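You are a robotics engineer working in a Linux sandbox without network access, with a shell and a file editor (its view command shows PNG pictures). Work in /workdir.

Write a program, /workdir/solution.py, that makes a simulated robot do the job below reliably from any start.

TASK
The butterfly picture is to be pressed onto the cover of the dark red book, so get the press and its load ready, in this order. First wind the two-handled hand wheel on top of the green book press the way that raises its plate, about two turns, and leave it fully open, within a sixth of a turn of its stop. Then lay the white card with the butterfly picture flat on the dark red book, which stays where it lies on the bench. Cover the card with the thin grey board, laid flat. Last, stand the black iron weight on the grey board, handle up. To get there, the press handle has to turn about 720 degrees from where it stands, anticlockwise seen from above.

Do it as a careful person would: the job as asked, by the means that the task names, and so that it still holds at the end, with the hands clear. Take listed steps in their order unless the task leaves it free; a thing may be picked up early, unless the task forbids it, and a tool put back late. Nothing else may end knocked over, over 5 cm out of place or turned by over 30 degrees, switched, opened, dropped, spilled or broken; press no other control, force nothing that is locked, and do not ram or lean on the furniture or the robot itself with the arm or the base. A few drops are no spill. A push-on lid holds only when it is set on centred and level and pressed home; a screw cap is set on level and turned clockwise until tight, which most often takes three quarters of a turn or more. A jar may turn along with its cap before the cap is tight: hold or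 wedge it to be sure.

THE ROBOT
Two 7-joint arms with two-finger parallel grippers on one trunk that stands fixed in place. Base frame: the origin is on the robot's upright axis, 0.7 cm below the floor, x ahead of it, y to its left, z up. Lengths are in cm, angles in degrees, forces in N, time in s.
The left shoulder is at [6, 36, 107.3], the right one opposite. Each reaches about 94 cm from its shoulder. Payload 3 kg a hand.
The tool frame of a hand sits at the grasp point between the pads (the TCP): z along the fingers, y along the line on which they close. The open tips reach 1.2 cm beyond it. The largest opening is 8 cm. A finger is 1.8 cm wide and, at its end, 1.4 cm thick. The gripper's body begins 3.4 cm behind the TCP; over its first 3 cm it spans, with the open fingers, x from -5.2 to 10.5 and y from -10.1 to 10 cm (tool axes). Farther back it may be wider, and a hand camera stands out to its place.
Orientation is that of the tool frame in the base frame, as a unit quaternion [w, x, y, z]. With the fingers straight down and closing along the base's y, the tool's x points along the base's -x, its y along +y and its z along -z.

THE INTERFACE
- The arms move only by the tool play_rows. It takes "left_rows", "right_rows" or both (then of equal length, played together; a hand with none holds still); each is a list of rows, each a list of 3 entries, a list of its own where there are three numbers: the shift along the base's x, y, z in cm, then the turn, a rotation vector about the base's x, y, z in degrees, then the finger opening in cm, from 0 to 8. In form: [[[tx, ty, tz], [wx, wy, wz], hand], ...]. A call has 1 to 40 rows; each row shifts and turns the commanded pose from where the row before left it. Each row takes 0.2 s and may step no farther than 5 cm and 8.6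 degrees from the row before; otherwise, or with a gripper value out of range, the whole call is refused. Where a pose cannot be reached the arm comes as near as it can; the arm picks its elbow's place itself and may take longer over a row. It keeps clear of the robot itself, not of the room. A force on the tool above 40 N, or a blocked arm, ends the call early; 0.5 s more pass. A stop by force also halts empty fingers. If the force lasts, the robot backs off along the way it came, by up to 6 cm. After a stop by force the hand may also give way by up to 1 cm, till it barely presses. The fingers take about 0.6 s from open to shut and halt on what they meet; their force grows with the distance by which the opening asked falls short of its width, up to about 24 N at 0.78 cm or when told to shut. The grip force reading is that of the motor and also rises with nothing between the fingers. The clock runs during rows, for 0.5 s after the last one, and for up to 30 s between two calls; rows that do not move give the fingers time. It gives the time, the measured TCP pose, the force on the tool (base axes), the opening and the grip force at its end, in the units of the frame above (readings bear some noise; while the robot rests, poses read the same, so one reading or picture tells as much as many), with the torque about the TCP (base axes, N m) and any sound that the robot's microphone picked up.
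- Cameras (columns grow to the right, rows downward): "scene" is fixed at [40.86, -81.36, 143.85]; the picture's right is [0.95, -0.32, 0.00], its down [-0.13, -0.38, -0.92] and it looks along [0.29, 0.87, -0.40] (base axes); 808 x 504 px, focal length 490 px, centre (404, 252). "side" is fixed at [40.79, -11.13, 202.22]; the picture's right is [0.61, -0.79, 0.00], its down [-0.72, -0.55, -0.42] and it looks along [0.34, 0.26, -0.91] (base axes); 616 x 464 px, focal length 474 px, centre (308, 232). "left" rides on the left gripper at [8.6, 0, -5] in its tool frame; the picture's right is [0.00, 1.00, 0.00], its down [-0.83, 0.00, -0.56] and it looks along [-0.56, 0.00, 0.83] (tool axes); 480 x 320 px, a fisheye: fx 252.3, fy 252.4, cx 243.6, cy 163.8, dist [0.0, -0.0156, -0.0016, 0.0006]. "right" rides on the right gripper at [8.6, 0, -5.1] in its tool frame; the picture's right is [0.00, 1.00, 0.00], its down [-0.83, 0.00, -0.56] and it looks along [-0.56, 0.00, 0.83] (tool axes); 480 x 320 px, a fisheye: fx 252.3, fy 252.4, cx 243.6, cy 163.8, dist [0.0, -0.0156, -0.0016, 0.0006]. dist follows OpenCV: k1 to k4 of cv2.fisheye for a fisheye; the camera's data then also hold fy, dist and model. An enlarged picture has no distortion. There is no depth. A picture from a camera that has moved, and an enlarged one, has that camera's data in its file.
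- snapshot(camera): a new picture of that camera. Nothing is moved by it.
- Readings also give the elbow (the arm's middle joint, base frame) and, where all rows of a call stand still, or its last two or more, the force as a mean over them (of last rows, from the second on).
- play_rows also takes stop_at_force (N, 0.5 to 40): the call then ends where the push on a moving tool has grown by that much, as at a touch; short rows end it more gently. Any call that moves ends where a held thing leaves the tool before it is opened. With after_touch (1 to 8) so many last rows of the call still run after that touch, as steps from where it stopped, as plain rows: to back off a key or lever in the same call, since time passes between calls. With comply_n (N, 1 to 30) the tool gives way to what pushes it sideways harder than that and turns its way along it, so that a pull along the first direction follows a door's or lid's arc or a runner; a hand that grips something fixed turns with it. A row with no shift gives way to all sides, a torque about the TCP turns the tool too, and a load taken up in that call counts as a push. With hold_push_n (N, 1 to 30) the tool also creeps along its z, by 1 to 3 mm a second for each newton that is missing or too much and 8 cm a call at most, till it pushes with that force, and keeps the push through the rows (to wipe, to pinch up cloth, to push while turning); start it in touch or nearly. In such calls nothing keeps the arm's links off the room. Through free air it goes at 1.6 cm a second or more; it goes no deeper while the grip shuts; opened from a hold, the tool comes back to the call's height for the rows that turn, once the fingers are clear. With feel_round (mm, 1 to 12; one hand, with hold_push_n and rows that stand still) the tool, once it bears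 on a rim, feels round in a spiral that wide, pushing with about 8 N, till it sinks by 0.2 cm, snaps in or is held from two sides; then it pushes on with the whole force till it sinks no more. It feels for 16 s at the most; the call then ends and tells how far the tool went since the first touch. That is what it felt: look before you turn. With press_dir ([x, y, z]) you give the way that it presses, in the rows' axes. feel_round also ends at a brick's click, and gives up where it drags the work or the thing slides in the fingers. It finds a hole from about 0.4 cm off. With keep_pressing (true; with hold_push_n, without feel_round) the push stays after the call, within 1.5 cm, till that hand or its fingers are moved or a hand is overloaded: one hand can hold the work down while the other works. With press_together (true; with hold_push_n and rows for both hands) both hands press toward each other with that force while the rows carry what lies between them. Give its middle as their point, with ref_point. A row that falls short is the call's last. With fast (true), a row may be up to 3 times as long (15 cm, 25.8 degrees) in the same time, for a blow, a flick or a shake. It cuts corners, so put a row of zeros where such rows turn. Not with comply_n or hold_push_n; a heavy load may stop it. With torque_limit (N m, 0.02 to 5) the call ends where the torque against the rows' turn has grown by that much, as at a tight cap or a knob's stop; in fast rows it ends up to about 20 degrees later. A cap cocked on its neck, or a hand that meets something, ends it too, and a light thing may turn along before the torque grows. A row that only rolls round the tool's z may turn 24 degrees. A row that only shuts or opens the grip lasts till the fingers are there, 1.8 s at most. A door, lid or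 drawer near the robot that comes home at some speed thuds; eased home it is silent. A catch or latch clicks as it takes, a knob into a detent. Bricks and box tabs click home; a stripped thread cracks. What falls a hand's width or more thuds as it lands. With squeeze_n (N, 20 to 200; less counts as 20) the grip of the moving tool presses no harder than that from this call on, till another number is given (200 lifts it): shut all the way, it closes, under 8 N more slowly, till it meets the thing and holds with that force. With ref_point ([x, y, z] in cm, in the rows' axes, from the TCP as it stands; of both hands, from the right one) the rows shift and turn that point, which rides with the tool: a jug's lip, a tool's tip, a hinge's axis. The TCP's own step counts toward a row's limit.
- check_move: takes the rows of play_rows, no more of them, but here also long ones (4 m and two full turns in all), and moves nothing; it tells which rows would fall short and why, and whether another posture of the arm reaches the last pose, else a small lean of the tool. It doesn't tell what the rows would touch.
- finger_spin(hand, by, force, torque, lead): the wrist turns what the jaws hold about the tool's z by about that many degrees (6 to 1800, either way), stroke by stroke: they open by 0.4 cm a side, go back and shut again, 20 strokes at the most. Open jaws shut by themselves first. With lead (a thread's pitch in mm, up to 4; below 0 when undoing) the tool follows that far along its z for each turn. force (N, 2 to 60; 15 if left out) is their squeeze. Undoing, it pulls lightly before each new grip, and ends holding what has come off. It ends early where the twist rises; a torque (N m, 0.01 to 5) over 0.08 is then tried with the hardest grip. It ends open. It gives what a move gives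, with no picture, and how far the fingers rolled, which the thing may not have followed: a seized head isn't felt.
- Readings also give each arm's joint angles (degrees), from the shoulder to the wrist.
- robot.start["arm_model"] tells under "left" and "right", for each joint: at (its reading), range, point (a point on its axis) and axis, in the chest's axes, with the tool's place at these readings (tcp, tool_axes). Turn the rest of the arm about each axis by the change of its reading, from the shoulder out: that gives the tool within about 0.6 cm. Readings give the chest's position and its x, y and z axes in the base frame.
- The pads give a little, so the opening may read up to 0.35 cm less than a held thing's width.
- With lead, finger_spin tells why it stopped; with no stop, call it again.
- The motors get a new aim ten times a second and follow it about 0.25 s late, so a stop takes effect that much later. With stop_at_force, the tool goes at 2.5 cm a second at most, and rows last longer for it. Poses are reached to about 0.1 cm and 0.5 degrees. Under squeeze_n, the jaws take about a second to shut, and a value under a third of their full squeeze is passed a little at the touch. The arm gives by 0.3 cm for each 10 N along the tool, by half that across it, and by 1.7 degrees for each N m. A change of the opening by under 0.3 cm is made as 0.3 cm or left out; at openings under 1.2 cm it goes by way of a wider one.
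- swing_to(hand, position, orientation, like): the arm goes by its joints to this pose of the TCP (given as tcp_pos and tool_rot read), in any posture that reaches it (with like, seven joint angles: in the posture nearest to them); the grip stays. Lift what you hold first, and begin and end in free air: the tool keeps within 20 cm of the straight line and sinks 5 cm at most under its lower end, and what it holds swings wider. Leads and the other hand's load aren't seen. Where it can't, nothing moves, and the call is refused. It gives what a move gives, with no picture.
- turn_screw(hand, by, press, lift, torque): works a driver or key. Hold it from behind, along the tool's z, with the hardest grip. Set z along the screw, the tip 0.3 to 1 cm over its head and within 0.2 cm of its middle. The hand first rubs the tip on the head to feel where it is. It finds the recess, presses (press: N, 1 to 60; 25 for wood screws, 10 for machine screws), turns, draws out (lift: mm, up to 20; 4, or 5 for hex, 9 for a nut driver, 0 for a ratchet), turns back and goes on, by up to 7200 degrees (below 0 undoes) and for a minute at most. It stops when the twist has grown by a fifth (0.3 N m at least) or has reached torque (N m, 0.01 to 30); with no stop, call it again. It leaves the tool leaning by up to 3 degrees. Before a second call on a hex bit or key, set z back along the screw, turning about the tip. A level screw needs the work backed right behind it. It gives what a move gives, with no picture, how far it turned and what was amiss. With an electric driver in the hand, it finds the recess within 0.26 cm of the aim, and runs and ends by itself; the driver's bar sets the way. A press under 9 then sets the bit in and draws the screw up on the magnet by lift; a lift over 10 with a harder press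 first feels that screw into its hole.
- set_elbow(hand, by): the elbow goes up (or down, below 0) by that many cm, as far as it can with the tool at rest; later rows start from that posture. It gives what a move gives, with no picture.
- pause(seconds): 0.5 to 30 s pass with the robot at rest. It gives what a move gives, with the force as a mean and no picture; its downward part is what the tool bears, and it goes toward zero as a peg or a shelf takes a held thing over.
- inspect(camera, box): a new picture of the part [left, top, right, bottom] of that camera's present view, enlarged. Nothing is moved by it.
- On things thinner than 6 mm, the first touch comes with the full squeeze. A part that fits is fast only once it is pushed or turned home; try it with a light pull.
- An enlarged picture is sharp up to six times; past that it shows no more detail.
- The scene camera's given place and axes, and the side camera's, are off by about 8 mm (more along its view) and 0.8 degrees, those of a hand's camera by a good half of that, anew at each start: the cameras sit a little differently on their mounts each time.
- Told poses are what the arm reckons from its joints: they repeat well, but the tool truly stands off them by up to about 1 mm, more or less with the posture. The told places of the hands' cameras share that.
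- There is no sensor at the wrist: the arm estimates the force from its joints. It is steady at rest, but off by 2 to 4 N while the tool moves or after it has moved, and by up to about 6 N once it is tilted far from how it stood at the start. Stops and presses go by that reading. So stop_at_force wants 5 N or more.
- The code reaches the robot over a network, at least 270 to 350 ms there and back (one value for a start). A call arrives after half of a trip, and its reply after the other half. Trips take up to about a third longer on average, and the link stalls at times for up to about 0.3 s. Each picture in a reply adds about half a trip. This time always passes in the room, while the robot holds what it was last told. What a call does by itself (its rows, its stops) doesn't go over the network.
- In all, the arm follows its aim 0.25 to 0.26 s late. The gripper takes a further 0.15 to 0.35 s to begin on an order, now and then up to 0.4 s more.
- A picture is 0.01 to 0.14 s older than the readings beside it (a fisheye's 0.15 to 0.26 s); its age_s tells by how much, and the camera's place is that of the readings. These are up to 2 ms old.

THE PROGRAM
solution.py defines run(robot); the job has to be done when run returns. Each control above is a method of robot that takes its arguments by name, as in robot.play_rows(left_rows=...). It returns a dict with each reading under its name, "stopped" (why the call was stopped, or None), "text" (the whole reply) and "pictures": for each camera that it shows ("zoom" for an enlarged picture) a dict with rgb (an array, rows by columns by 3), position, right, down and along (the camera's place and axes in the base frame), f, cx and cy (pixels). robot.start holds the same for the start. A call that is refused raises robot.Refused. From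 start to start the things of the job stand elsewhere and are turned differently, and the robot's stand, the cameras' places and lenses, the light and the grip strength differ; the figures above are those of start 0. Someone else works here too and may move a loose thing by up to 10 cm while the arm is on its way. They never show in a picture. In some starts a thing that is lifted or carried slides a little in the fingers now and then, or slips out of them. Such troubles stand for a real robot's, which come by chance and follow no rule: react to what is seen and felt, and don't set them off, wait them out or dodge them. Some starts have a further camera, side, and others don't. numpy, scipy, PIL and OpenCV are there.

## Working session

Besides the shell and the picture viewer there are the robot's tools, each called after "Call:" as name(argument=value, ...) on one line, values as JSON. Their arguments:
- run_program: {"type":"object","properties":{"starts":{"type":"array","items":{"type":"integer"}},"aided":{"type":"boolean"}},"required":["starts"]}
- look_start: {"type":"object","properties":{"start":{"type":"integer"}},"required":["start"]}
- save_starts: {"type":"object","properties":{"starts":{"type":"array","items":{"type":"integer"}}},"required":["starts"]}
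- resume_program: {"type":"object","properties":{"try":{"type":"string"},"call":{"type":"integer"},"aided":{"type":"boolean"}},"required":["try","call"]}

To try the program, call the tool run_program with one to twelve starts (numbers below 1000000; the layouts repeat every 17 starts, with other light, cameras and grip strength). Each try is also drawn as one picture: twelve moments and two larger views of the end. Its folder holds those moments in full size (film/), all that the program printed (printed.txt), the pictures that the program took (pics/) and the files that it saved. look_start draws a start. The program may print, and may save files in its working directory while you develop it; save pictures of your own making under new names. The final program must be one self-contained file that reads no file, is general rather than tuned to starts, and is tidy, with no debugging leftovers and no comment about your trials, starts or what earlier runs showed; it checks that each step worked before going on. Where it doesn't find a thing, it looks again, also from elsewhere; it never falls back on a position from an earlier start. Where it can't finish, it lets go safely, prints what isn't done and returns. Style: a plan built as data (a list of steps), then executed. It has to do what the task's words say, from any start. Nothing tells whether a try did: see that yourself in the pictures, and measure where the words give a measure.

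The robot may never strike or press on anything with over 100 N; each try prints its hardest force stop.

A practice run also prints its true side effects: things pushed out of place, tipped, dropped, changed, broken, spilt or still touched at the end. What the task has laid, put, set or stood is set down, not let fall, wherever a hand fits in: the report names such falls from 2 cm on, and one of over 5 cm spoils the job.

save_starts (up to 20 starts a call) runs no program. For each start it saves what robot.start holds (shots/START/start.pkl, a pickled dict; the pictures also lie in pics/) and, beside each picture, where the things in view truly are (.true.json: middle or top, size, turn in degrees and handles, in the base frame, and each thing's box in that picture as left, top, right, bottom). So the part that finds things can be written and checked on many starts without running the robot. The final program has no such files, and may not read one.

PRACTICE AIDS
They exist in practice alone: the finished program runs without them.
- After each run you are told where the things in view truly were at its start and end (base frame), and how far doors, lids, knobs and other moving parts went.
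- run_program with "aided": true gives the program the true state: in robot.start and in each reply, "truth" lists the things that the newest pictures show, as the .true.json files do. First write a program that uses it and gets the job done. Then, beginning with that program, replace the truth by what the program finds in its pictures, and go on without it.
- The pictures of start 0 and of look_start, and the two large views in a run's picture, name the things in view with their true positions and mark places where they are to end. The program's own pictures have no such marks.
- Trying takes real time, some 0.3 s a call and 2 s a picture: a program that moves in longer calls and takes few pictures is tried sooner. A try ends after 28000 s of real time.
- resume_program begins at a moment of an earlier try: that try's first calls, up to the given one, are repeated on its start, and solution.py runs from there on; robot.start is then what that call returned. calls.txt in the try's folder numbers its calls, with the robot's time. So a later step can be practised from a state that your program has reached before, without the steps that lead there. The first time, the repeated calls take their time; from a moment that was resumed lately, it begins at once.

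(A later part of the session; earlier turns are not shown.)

View /workdir/pics/m_scene0.png

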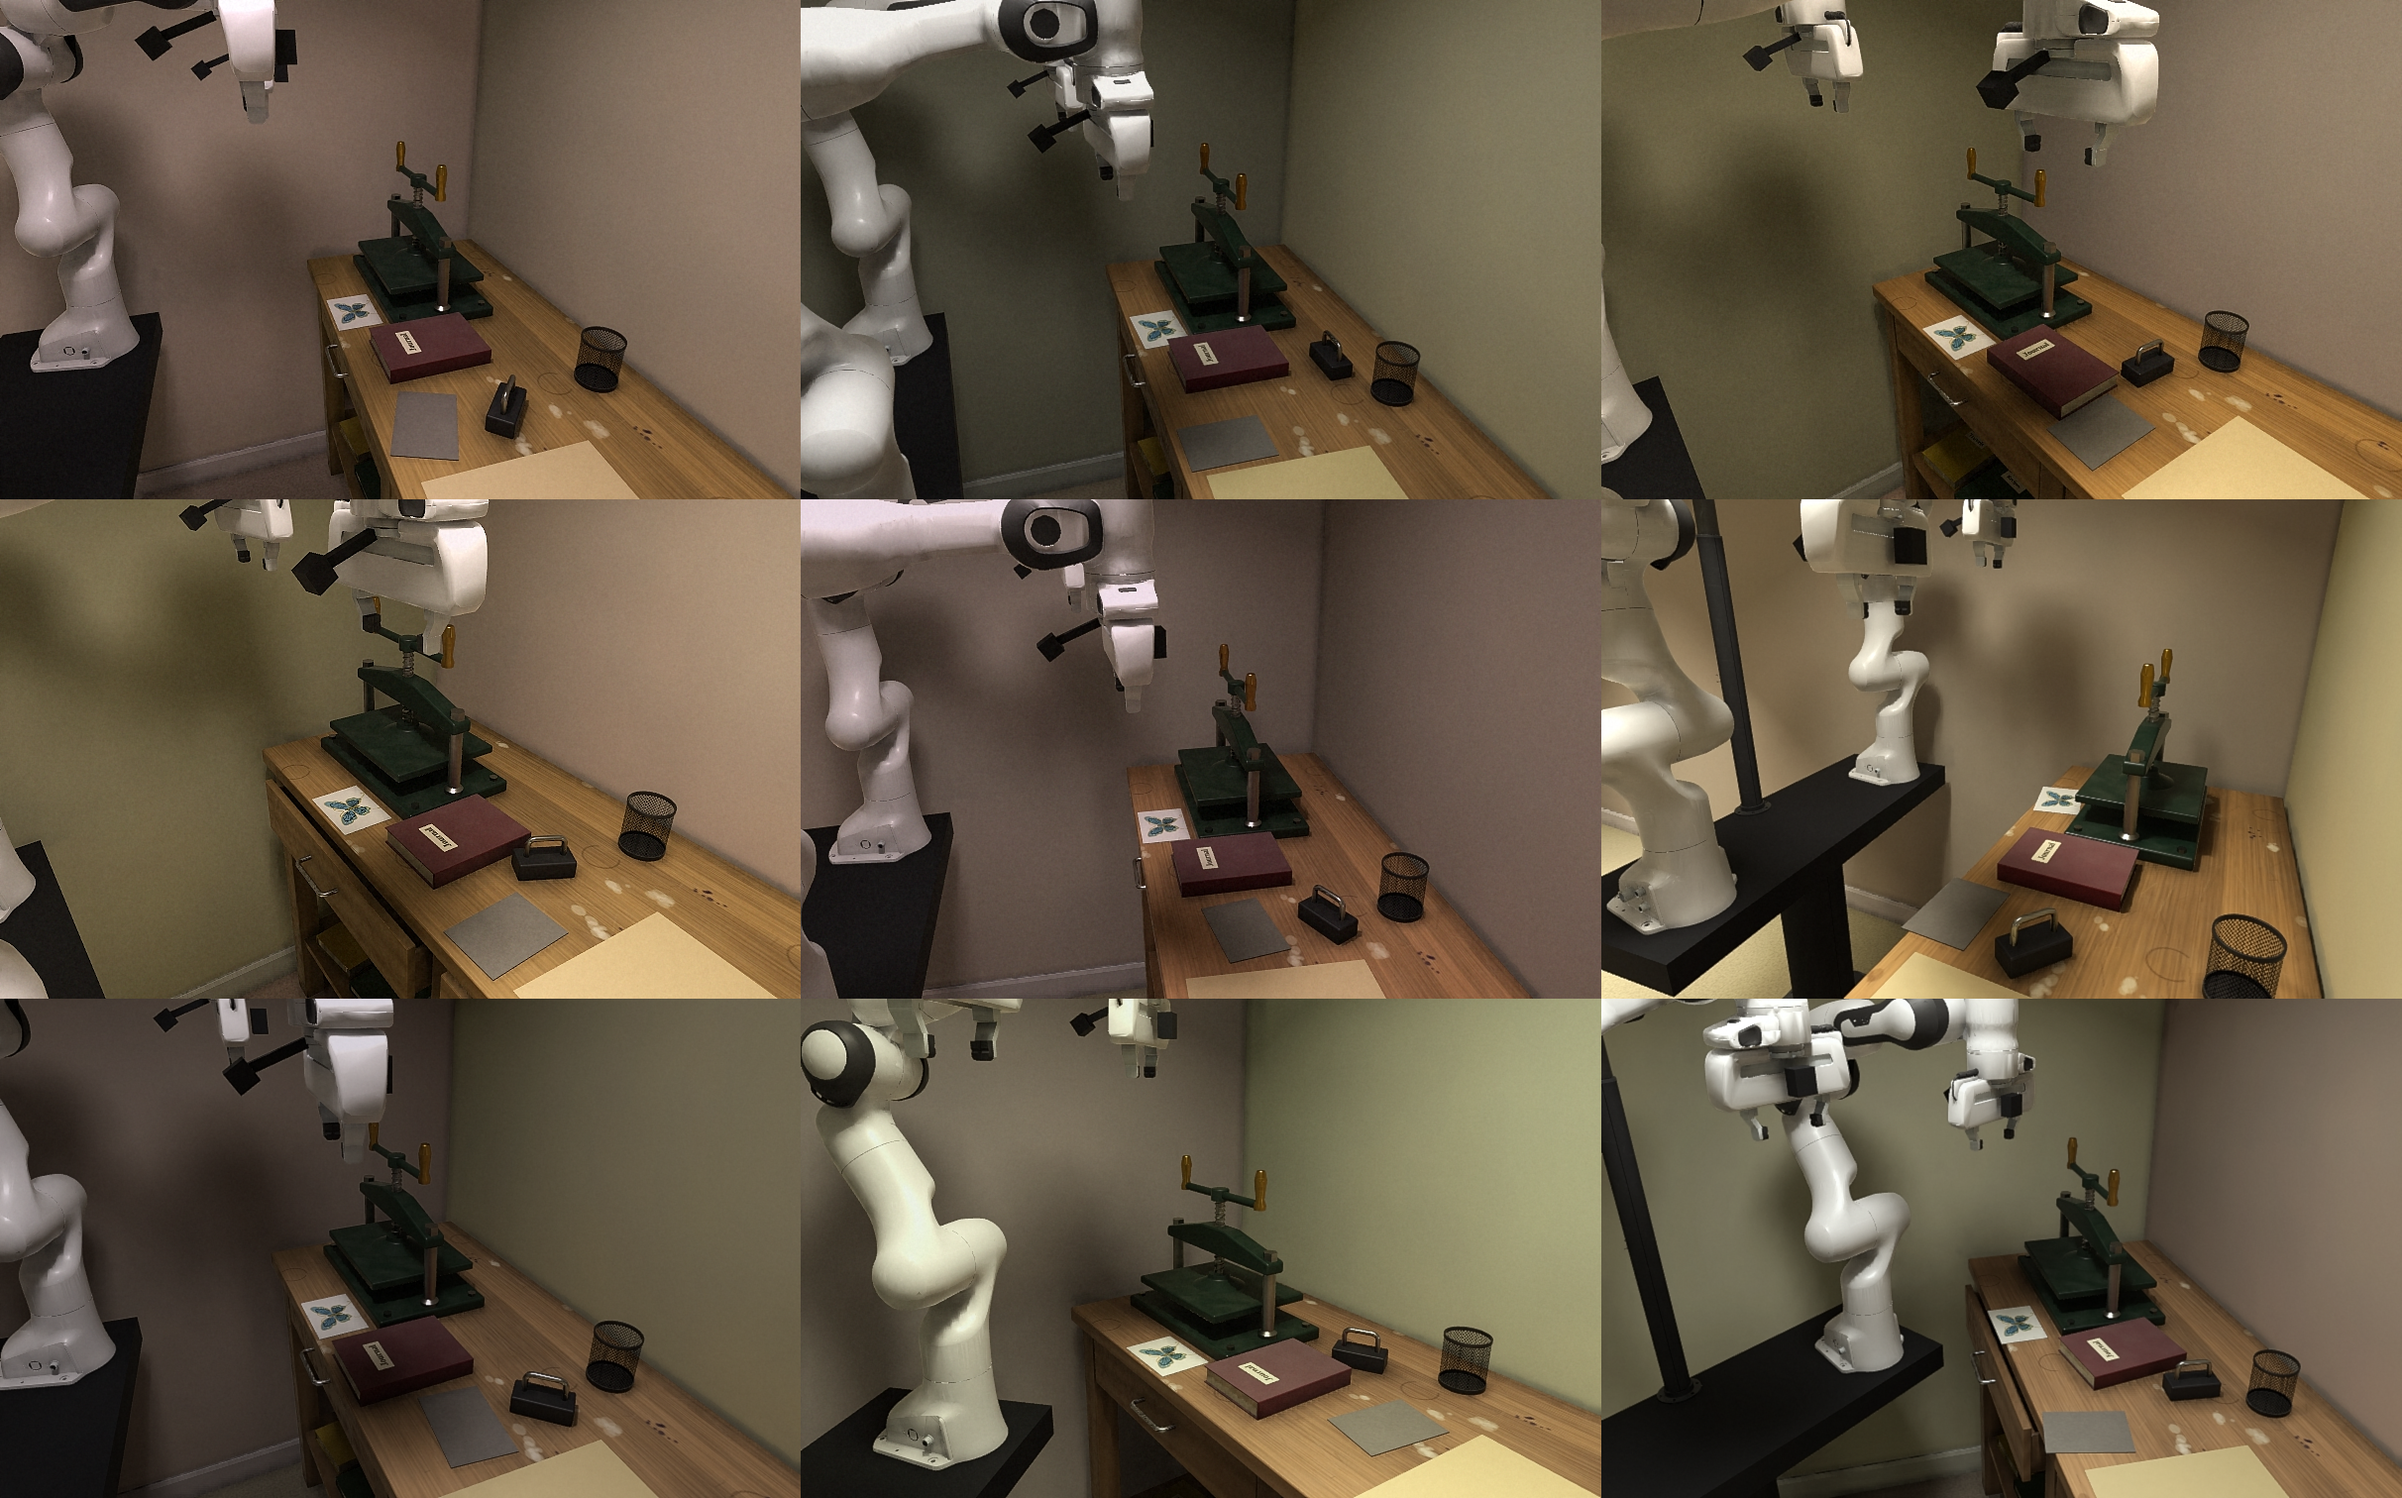

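View /workdir/pics/m_side0.png

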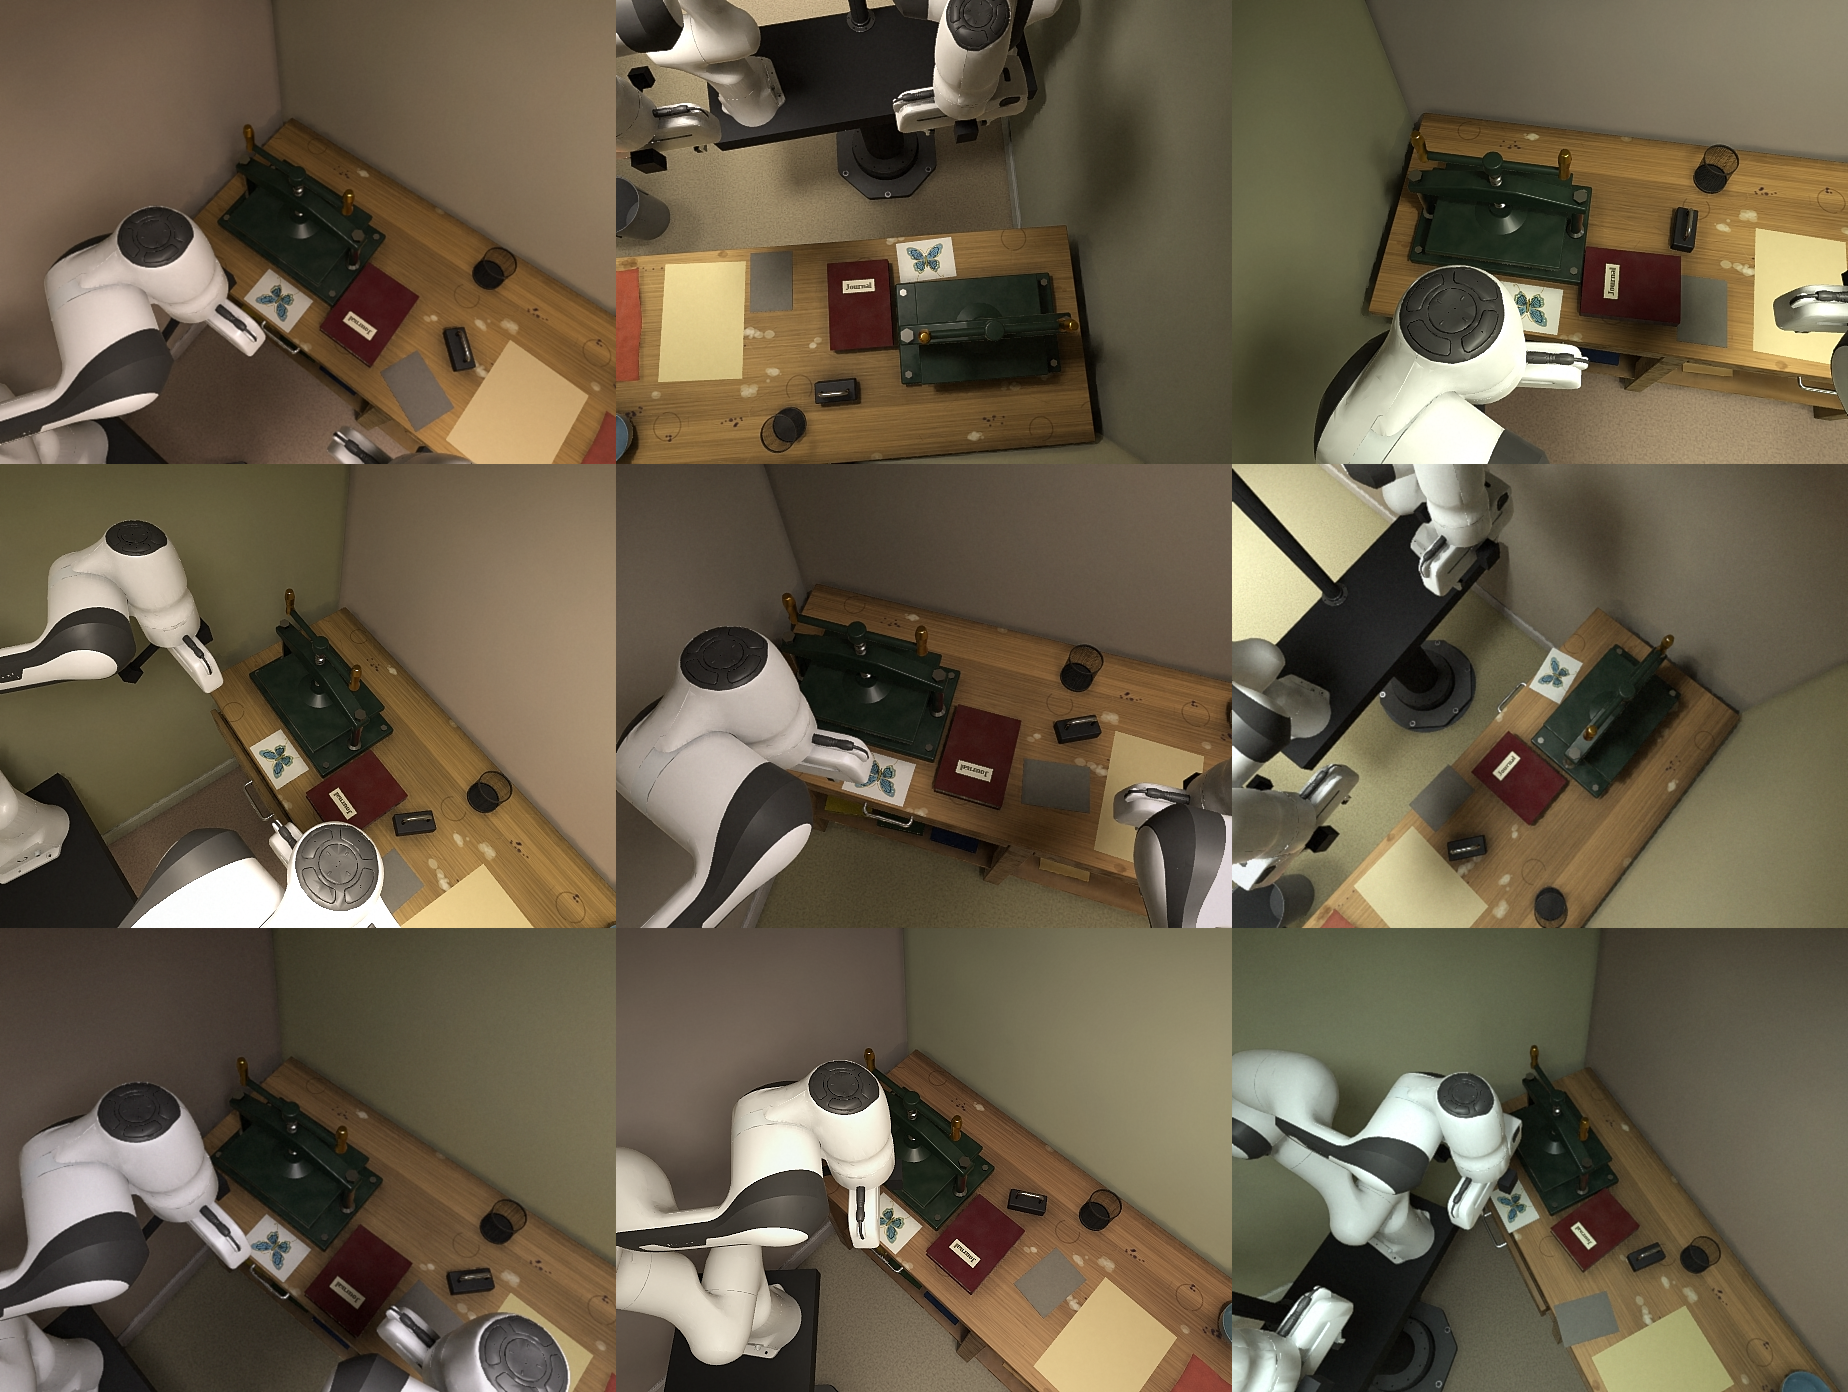

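View /workdir/pics/m_side1.png

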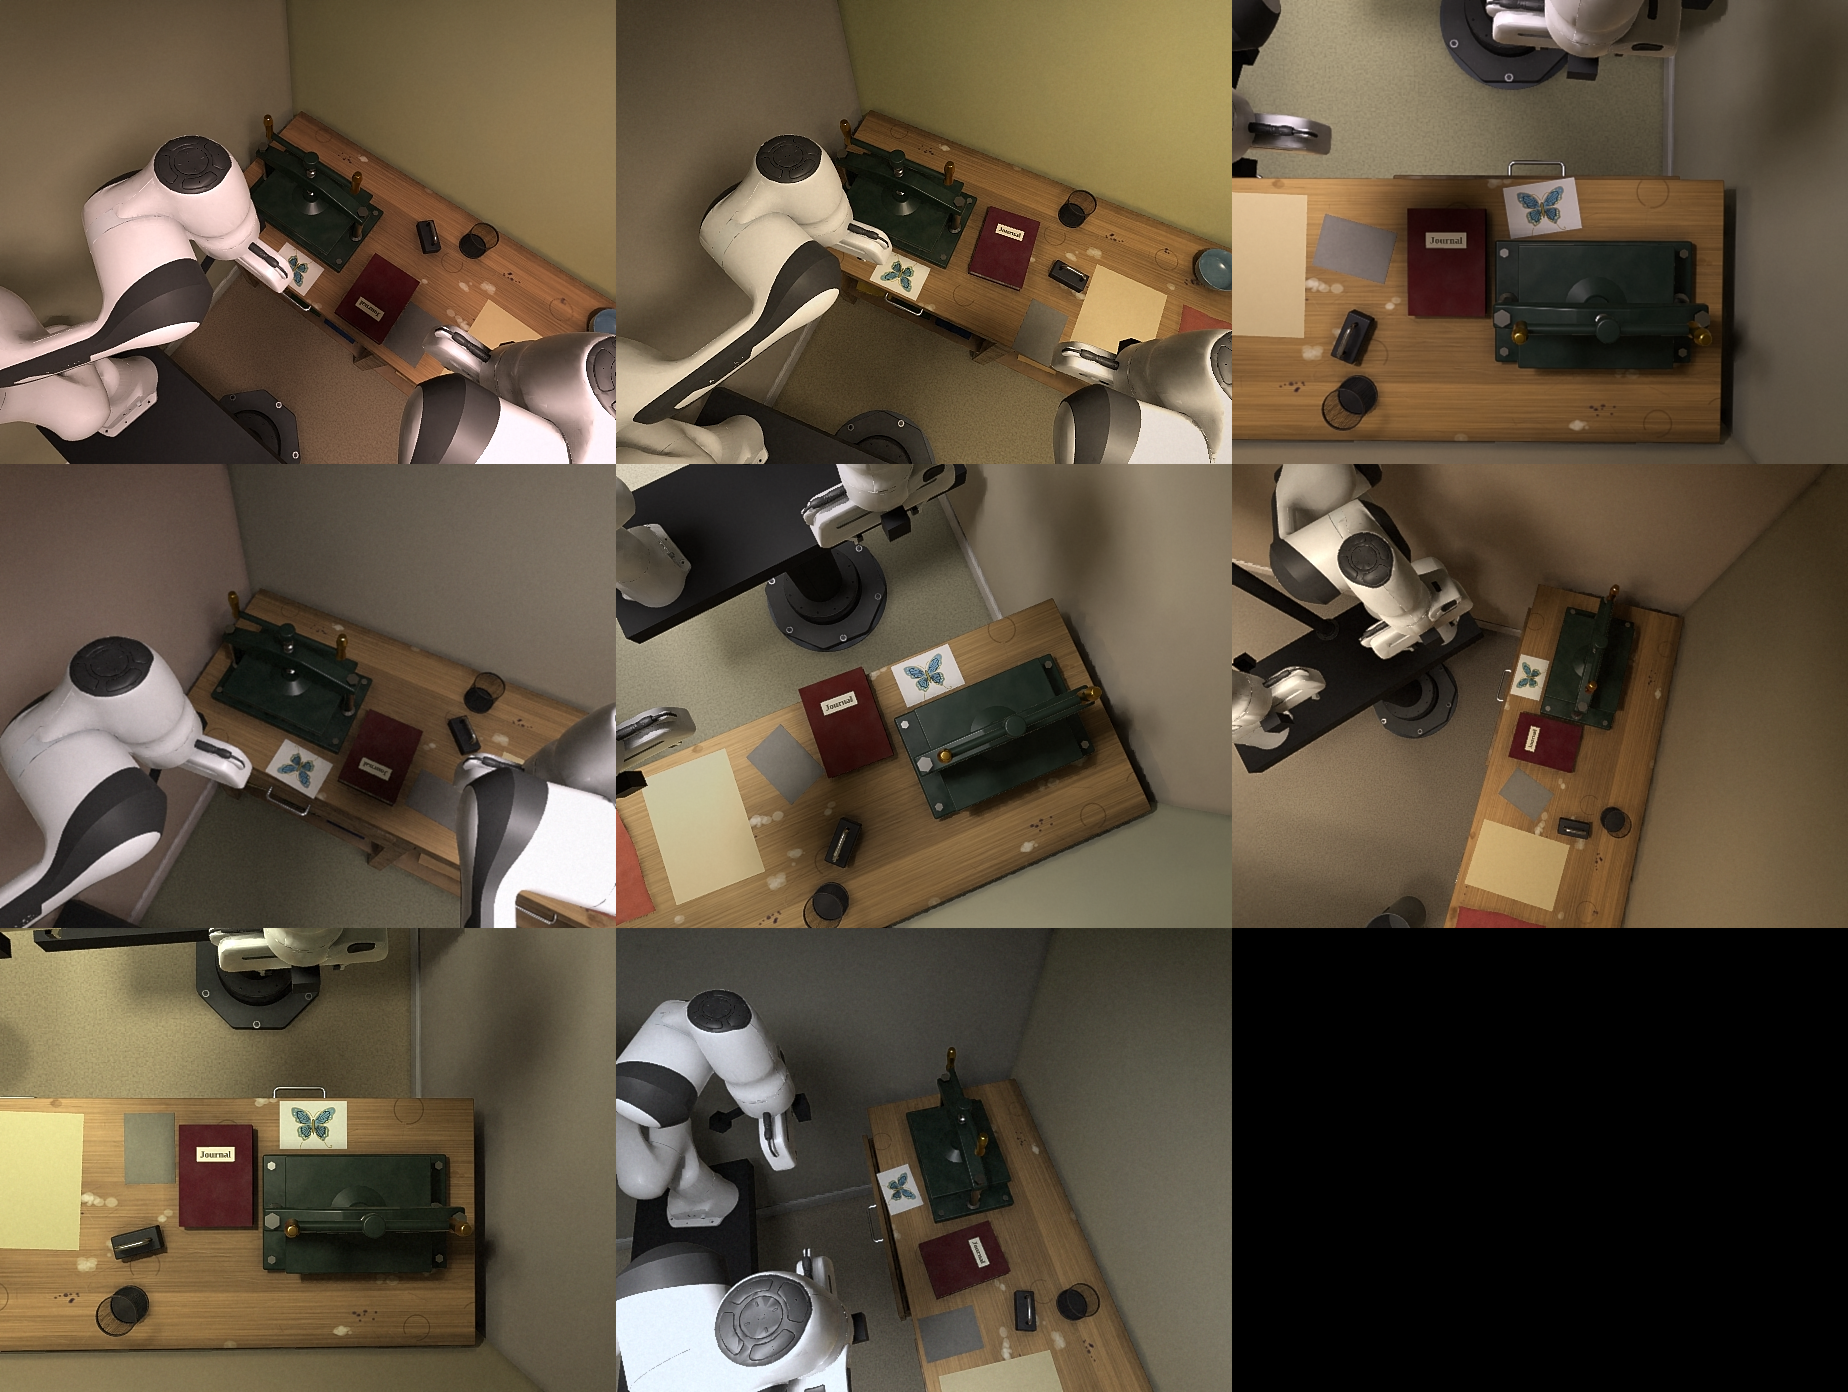

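View /workdir/pics/m_right0.png

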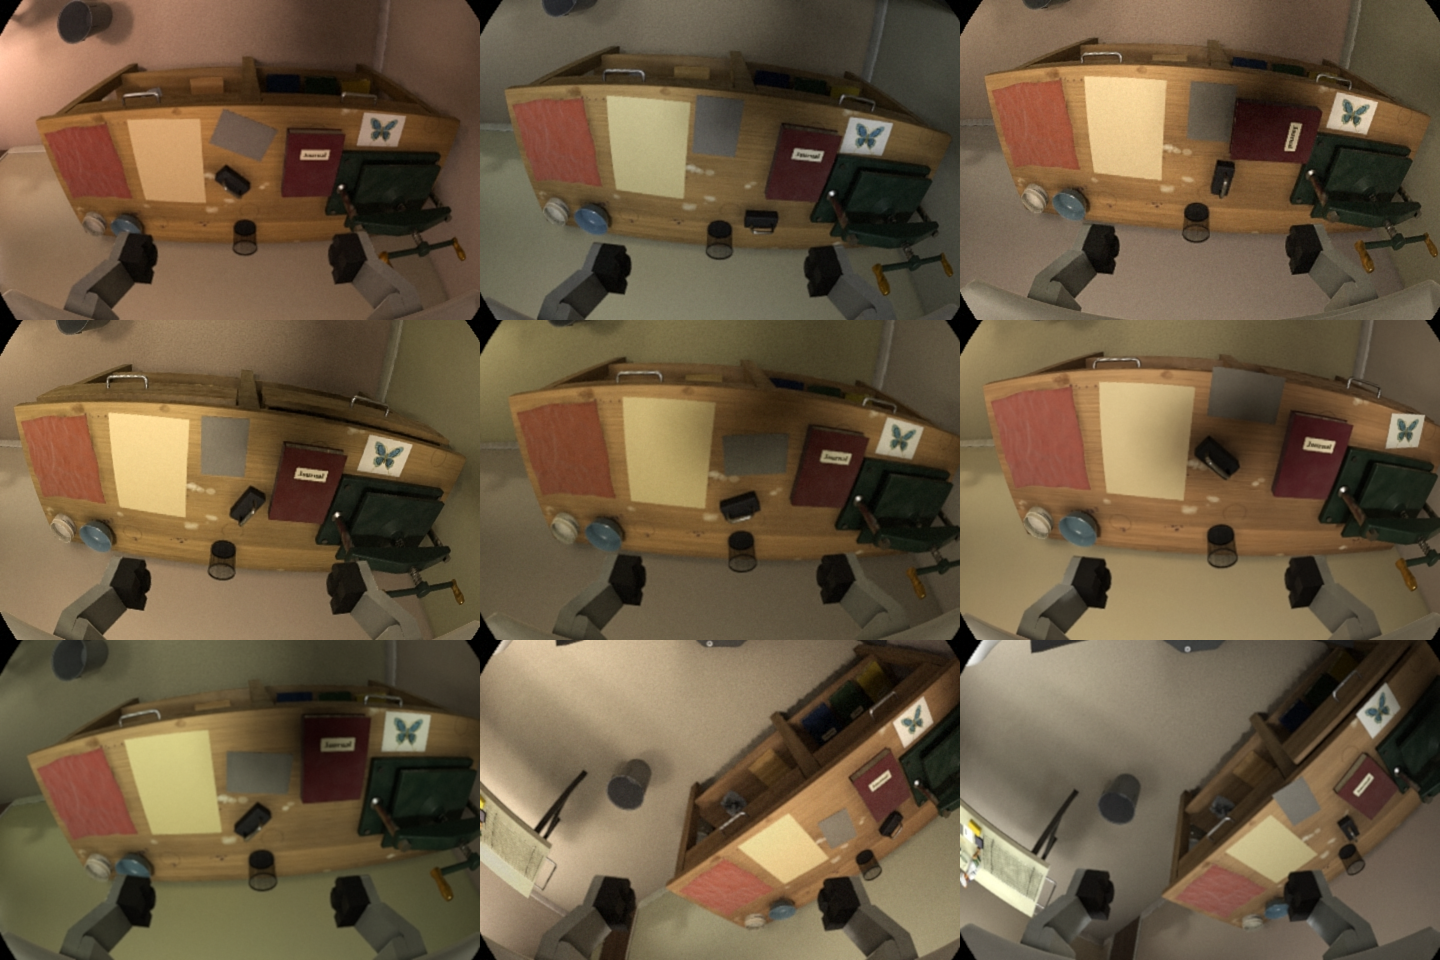

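```bash
cd /workdir; cat > solution.py <<'E'
import os, sys, time, numpy as np
def show(r):
    print({k:v for k,v in r.items() if k not in ('pictures','text','arm_model')})
    for c,p in r.get('pictures',{}).items(): print(c,{a:(b if a!='rgb' else b.shape) for a,b in p.items()})
def run(robot):
    print(os.getcwd(), os.listdir('.'), os.path.exists('/workdir/shots'), [m for m in dir(robot) if not m.startswith('_')])
    for cam,box in (('scene',[370,130,490,260]),('scene',[470,370,550,450]),('scene',[300,280,420,480]),('scene',[120,0,320,140]),('right',[200,150,270,210]),('left',[200,200,360,320])):
        r=robot.inspect(camera=cam,box=box); show(r); print(r['text'])
    r=robot.check_move(left_rows=[[[10,0,0],[0,0,0],8],[[40,0,0],[0,0,0],8]]); show(r); print(r['text'])
    r=robot.play_rows(left_rows=[[[1,0,0],[0,0,0],8]]); show(r); print(r['text'])
    r=robot.pause(seconds=0.5); show(r); print(r['text'])
    r=robot.snapshot(camera='left'); show(r); print(r['text'])
E
```

```text
(no output)
```

Call:
run_program(starts=[0], aided=true)

```text
start 0: the program ran to its end; ended at 7 s after 10 calls; force stops 0; side effects: none; picture: runs/002_start0/film.png
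truly, at the start (base frame, cm): press handle middle [83.0, 26.0, 110.0], turned to 720.0 degrees (shut 0.0, open 2340.0); mounted butterfly drawing middle [64.0, 18.7, 82.7], turned 90.0 degrees; red book middle [75.0, -2.3, 84.4], turned 90.0 degrees; cover board middle [66.7, -21.8, 82.8], turned 156.0 degrees; iron weight middle [80.7, -24.8, 86.5], turned -134.0 degrees
truly, at the end (base frame, cm): press handle middle [83.0, 26.0, 110.0], turned to 720.0 degrees (shut 0.0, open 2340.0); mounted butterfly drawing middle [64.0, 18.7, 82.7], turned 90.0 degrees; red book middle [75.0, -2.3, 84.4], turned 90.0 degrees; cover board middle [66.7, -21.8, 82.8], turned 156.0 degrees; iron weight middle [80.7, -24.8, 86.5], turned -134.0 degrees
truly, parts that move: press handle turns from 0 (shut) to 2340 (open) degrees: 720 at the start, 720 to 720 on the way, 720 at the end
'name': 'mounted butterfly drawing', 'centre': [64.0, 18.7, 82.7], 'size': [14.8, 10.5, 0.2], 'yaw': 90.0, 'tilt': 0, 'foot_top_z': [82.7, 82.8]}, {'name': 'red book', 'centre': [75.0, -2.3, 84.4], 'size': [15.6, 21.8, 3.4], 'yaw': 90.0, 'tilt': 0, 'foot_top_z': [82.7, 86.1]}, {'name': 'cover board', 'centre': [66.7, -21.8, 82.8], 'size': [11.0, 15.5, 0.2], 'yaw': 156.0, 'tilt': 0, 'foot_top_z': [82.7, 82.9]}, {'name': 'iron weight', 'centre': [80.7, -24.8, 86.5], 'size': [10.0, 5.0, 7.7], 'yaw': -134.0, 'tilt': 0, 'foot_top_z': [82.7, 90.3]}]}
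t: 6.1
left_tcp_pos: [47.61, 13.49, 132.05]
left_tool_rot: [0.0, 0.0, 1.0, 0.0]
left_wrist_force: [-0.6, 0.3, 0.6]
left_mean force: [-0.58, 0.41, 0.72]
left_ft_torque: [-0.04, -0.03, 0.01]
left_width: 8.0
left_gripper_force: 0.1
left_joint angles: [18.7, -12.3, 8.2, 95.3, 1.8, 96.9, 26.9]
left_elbow: [6.82, 34.5, 139.9]
right_tcp_pos: [43.42, -21.46, 136.79]
right_tool_rot: [0.001, -0.001, 1.0, 0.0]
right_wrist_force: [-0.8, -0.1, -1.0]
right_mean force: [-0.76, -0.06, -0.99]
right_ft_torque: [0.04, -0.04, -0.06]
right_width: 8.0
right_gripper_force: 0.2
right_joint angles: [9.2, -21.5, 8.5, 96.4, 3.2, 104.7, 17.9]
right_elbow: [1.91, -35.41, 139.69]
chest position: [-0.01, 0.0, 107.28]
chest axes: [[1.0, 0.0, 0.0], [0.0, 1.0, 0.0], [0.0, 0.0, 1.0]]
{'stopped': None, 'taken': '', 'truth': [{'name': 'press handle', 'centre': [83.0, 26.0, 110.0], 'handles': [[83.1, 39.5, 116.4], [83.0, 12.5, 116.4]], 'moves': 'turns', 'axis': [0.0, 0.0, -1.0], 'pivot': [83.0, 26.0, 112.2], 'now': 720.0, 'shut_open': [0.0, 2340.0]}, {'name': 'mounted butterfly drawing', 'centre': [64.0, 18.7, 82.7], 'size': [14.8, 10.5, 0.2], 'yaw': 90.0, 'tilt': 0, 'foot_top_z': [82.7, 82.8]}, {'name': 'red book', 'centre': [75.0, -2.3, 84.4], 'size': [15.6, 21.8, 3.4], 'yaw': 90.0, 'tilt': 0, 'foot_top_z': [82.7, 86.1]}, {'name': 'cover board', 'centre': [66.7, -21.8, 82.8], 'size': [11.0, 15.5, 0.2], 'yaw': 156.0, 'tilt': 0, 'foot_top_z': [82.7, 82.9]}, {'name': 'iron weight', 'centre': [80.7, -24.8, 86.5], 'size': [10.0, 5.0, 7.7], 'yaw': -134.0, 'tilt': 0, 'foot_top_z': [82.7, 90.3]}]}
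left {'position': array([ 38.9 ,  13.4 , 137.05]), 'right': array([-9.e-04,  1.e+00, -0.e+00]), 'down': array([8.273e-01, 7.000e-04, 5.617e-01]), 'along': array([ 5.617e-01,  5.000e-04, -8.273e-01]), 'f': 252.3, 'cx': 243.6, 'cy': 163.8, 'fy': 252.4, 'dist': array([ 0.    , -0.0156, -0.0016,  0.0006]), 'model': 'fisheye', 'age_s': 0.227, 'rgb': (320, 480, 3)}
taken
```

```bash
cd /workdir; ls runs/002_start0 runs/002_start0/pics; cat runs/002_start0/calls.txt; grep -v "^left_\|^right_\|^chest" runs/002_start0/printed.txt | cut -c1-420 | sed "s/'truth.*//" | head -50
python3 -c "
from PIL import Image
import glob
fs=sorted(glob.glob('runs/002_start0/pics/*zoom*.png'))
print([(f,Image.open(f).size) for f in fs])
im=Image.new('RGB',(1950,1300))
for k,f in enumerate(fs):
    a=Image.open(f); a.thumbnail((650,650)); im.paste(a,(k%3*650,k//3*650))
im.point(lambda v:int(255*(v/255)**0.7)).save('pics/m.png')"
```

```text
runs/002_start0:
calls.txt
film
film.png
pics
printed.txt
solution.py

runs/002_start0/pics:
000_left.json
000_left.png
000_right.json
000_right.png
000_scene.json
000_scene.png
000_side.json
000_side.png
001_zoom.json
001_zoom.png
002_zoom.json
002_zoom.png
003_zoom.json
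003_zoom.png
004_zoom.json
004_zoom.png
005_zoom.json
005_zoom.png
006_zoom.json
006_zoom.png
011_left.json
011_left.png
1 0.2 s inspect
2 0.8 s inspect
3 1.4 s inspect
4 1.9 s inspect
5 2.5 s inspect
6 3.0 s inspect
7 3.6 s check_move
8 4.7 s play_rows
9 6.1 s pause
10 6.5 s snapshot
/workdir/runs/002_start0 ['.link', 'solution.py', 'printed.txt', 'pics'] True ['Refused', 'start']
{'stopped': None, '3.88 times; it has an f, cx and cy of its own': '', 
zoom {'position': array([ 40.86, -81.36, 143.85]), 'right': array([ 0.9478, -0.319 ,  0.    ]), 'down': array([-0.128 , -0.3802, -0.916 ]), 'along': array([ 0.2922,  0.8682, -0.4011]), 'f': 1900.3, 'cx': 303.2, 'cy': 473.0, 'age_s': 0.086, 'rgb': (504, 808, 3)}
3.88 times; it has an f, cx and cy of its own
{'stopped': None, '6.30 times; it has an f, cx and cy of its own': '', 
zoom {'position': array([ 40.86, -81.36, 143.85]), 'right': array([ 0.9478, -0.319 ,  0.    ]), 'down': array([-0.128 , -0.3802, -0.916 ]), 'along': array([ 0.2922,  0.8682, -0.4011]), 'f': 3087.9, 'cx': -263.8, 'cy': -743.4, 'age_s': 0.056, 'rgb': (504, 808, 3)}
6.30 times; it has an f, cx and cy of its own
{'stopped': None, '2.52 times; it has an f, cx and cy of its own': '', 
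zoom {'position': array([ 40.86, -81.36, 143.85]), 'right': array([ 0.9478, -0.319 ,  0.    ]), 'down': array([-0.128 , -0.3802, -0.916 ]), 'along': array([ 0.2922,  0.8682, -0.4011]), 'f': 1235.2, 'cx': 514.9, 'cy': -70.6, 'age_s': 0.093, 'rgb': (504, 808, 3)}
2.52 times; it has an f, cx and cy of its own
{'stopped': None, '3.60 times; it has an f, cx and cy of its own': '', 
zoom {'position': array([ 40.86, -81.36, 143.85]), 'right': array([ 0.9478, -0.319 ,  0.    ]), 'down': array([-0.128 , -0.3802, -0.916 ]), 'along': array([ 0.2922,  0.8682, -0.4011]), 'f': 1764.5, 'cx': 1066.4, 'cy': 907.2, 'age_s': 0.091, 'rgb': (504, 808, 3)}
3.60 times; it has an f, cx and cy of its own
{'stopped': None, '6.73 times; it has an f, cx and cy of its own': '', 
zoom {'position': array([ 34.92, -21.51, 141.86]), 'right': array([-2.1e-03,  1.0e+00, -4.0e-04]), 'down': array([0.8266, 0.0019, 0.5628]), 'along': array([ 5.628e-01,  8.000e-04, -8.266e-01]), 'f': 1698.3, 'cx': 299.4, 'cy': 127.9, 'age_s': 0.171, 'rgb': (480, 480, 3)}
6.73 times; it has an f, cx and cy of its own
{'stopped': None, '2.41 times; it has an f, cx and cy of its own': '', 
zoom {'position': array([ 37.9 ,  13.4 , 137.11]), 'right': array([-9.e-04,  1.e+00, -3.e-04]), 'down': array([0.8272, 0.0009, 0.5619]), 'along': array([ 5.619e-01,  3.000e-04, -8.272e-01]), 'f': 608.3, 'cx': 122.6, 'cy': -43.9, 'age_s': 0.223, 'rgb': (480, 480, 3)}
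2.41 times; it has an f, cx and cy of its own
{'stopped': None, 'left hand would fall short': 'row 2 (row 2: the arm is stretched; short by 30.1 cm and 0.0 degrees; no clear posture reaches the last pose from here)', 
left hand would fall short: row 2 (row 2: the arm is stretched; short by 30.1 cm and 0.0 degrees; no clear posture reaches the last pose from here)
{'stopped': None, 't': 4.7, 'left_tcp_pos': [47.61, 13.5, 132.06], 'left_tool_rot': [0.0, 0.0, 1.0, 0.0], 'left_wrist_force': [-1.2, 0.1, 1.6], 'left_ft_torque': [0.02, -0.15, 0.02], 'left_width': 8.0, 'left_gripper_force': 0.0, 'left_joint angles': [18.7, -12.3, 8.2, 95.2, 1.8, 97.0, 26.9], 'left_elbow': [6.82, 34.5, 139.9], 'right_tcp_pos': [43.4, -21.45, 136.8], 'right_tool_rot': [0.001, -0.001, 1.0, 0.0], 'right_
t: 4.7
left joints allow a turn about the tool's z of: [240.0, -90.0]
{'stopped': None, 't': 6.1, 'left_tcp_pos': [47.61, 13.49, 132.05], 'left_tool_rot': [0.0, 0.0, 1.0, 0.0], 'left_wrist_force': [-0.6, 0.3, 0.6], 'left_mean force': [-0.58, 0.41, 0.72], 'left_ft_torque': [-0.04, -0.03, 0.01], 'left_width': 8.0, 'left_gripper_force': 0.1, 'left_joint angles': [18.7, -12.3, 8.2, 95.3, 1.8, 96.9, 26.9], 'left_elbow': [6.82, 34.5, 139.9], 'right_tcp_pos': [43.42, -21.46, 136.79], 'right_t
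t: 6.1
{'stopped': None, 'taken': '', 
left {'position': array([ 38.9 ,  13.4 , 137.05]), 'right': array([-9.e-04,  1.e+00, -0.e+00]), 'down': array([8.273e-01, 7.000e-04, 5.617e-01]), 'along': array([ 5.617e-01,  5.000e-04, -8.273e-01]), 'f': 252.3, 'cx': 243.6, 'cy': 163.8, 'fy': 252.4, 'dist': array([ 0.    , -0.0156, -0.0016,  0.0006]), 'model': 'fisheye', 'age_s': 0.227, 'rgb': (320, 480, 3)}
taken
[('runs/002_start0/pics/001_zoom.png', (808, 504)), ('runs/002_start0/pics/002_zoom.png', (808, 504)), ('runs/002_start0/pics/003_zoom.png', (808, 504)), ('runs/002_start0/pics/004_zoom.png', (808, 504)), ('runs/002_start0/pics/005_zoom.png', (480, 480)), ('runs/002_start0/pics/006_zoom.png', (480, 480))]
```

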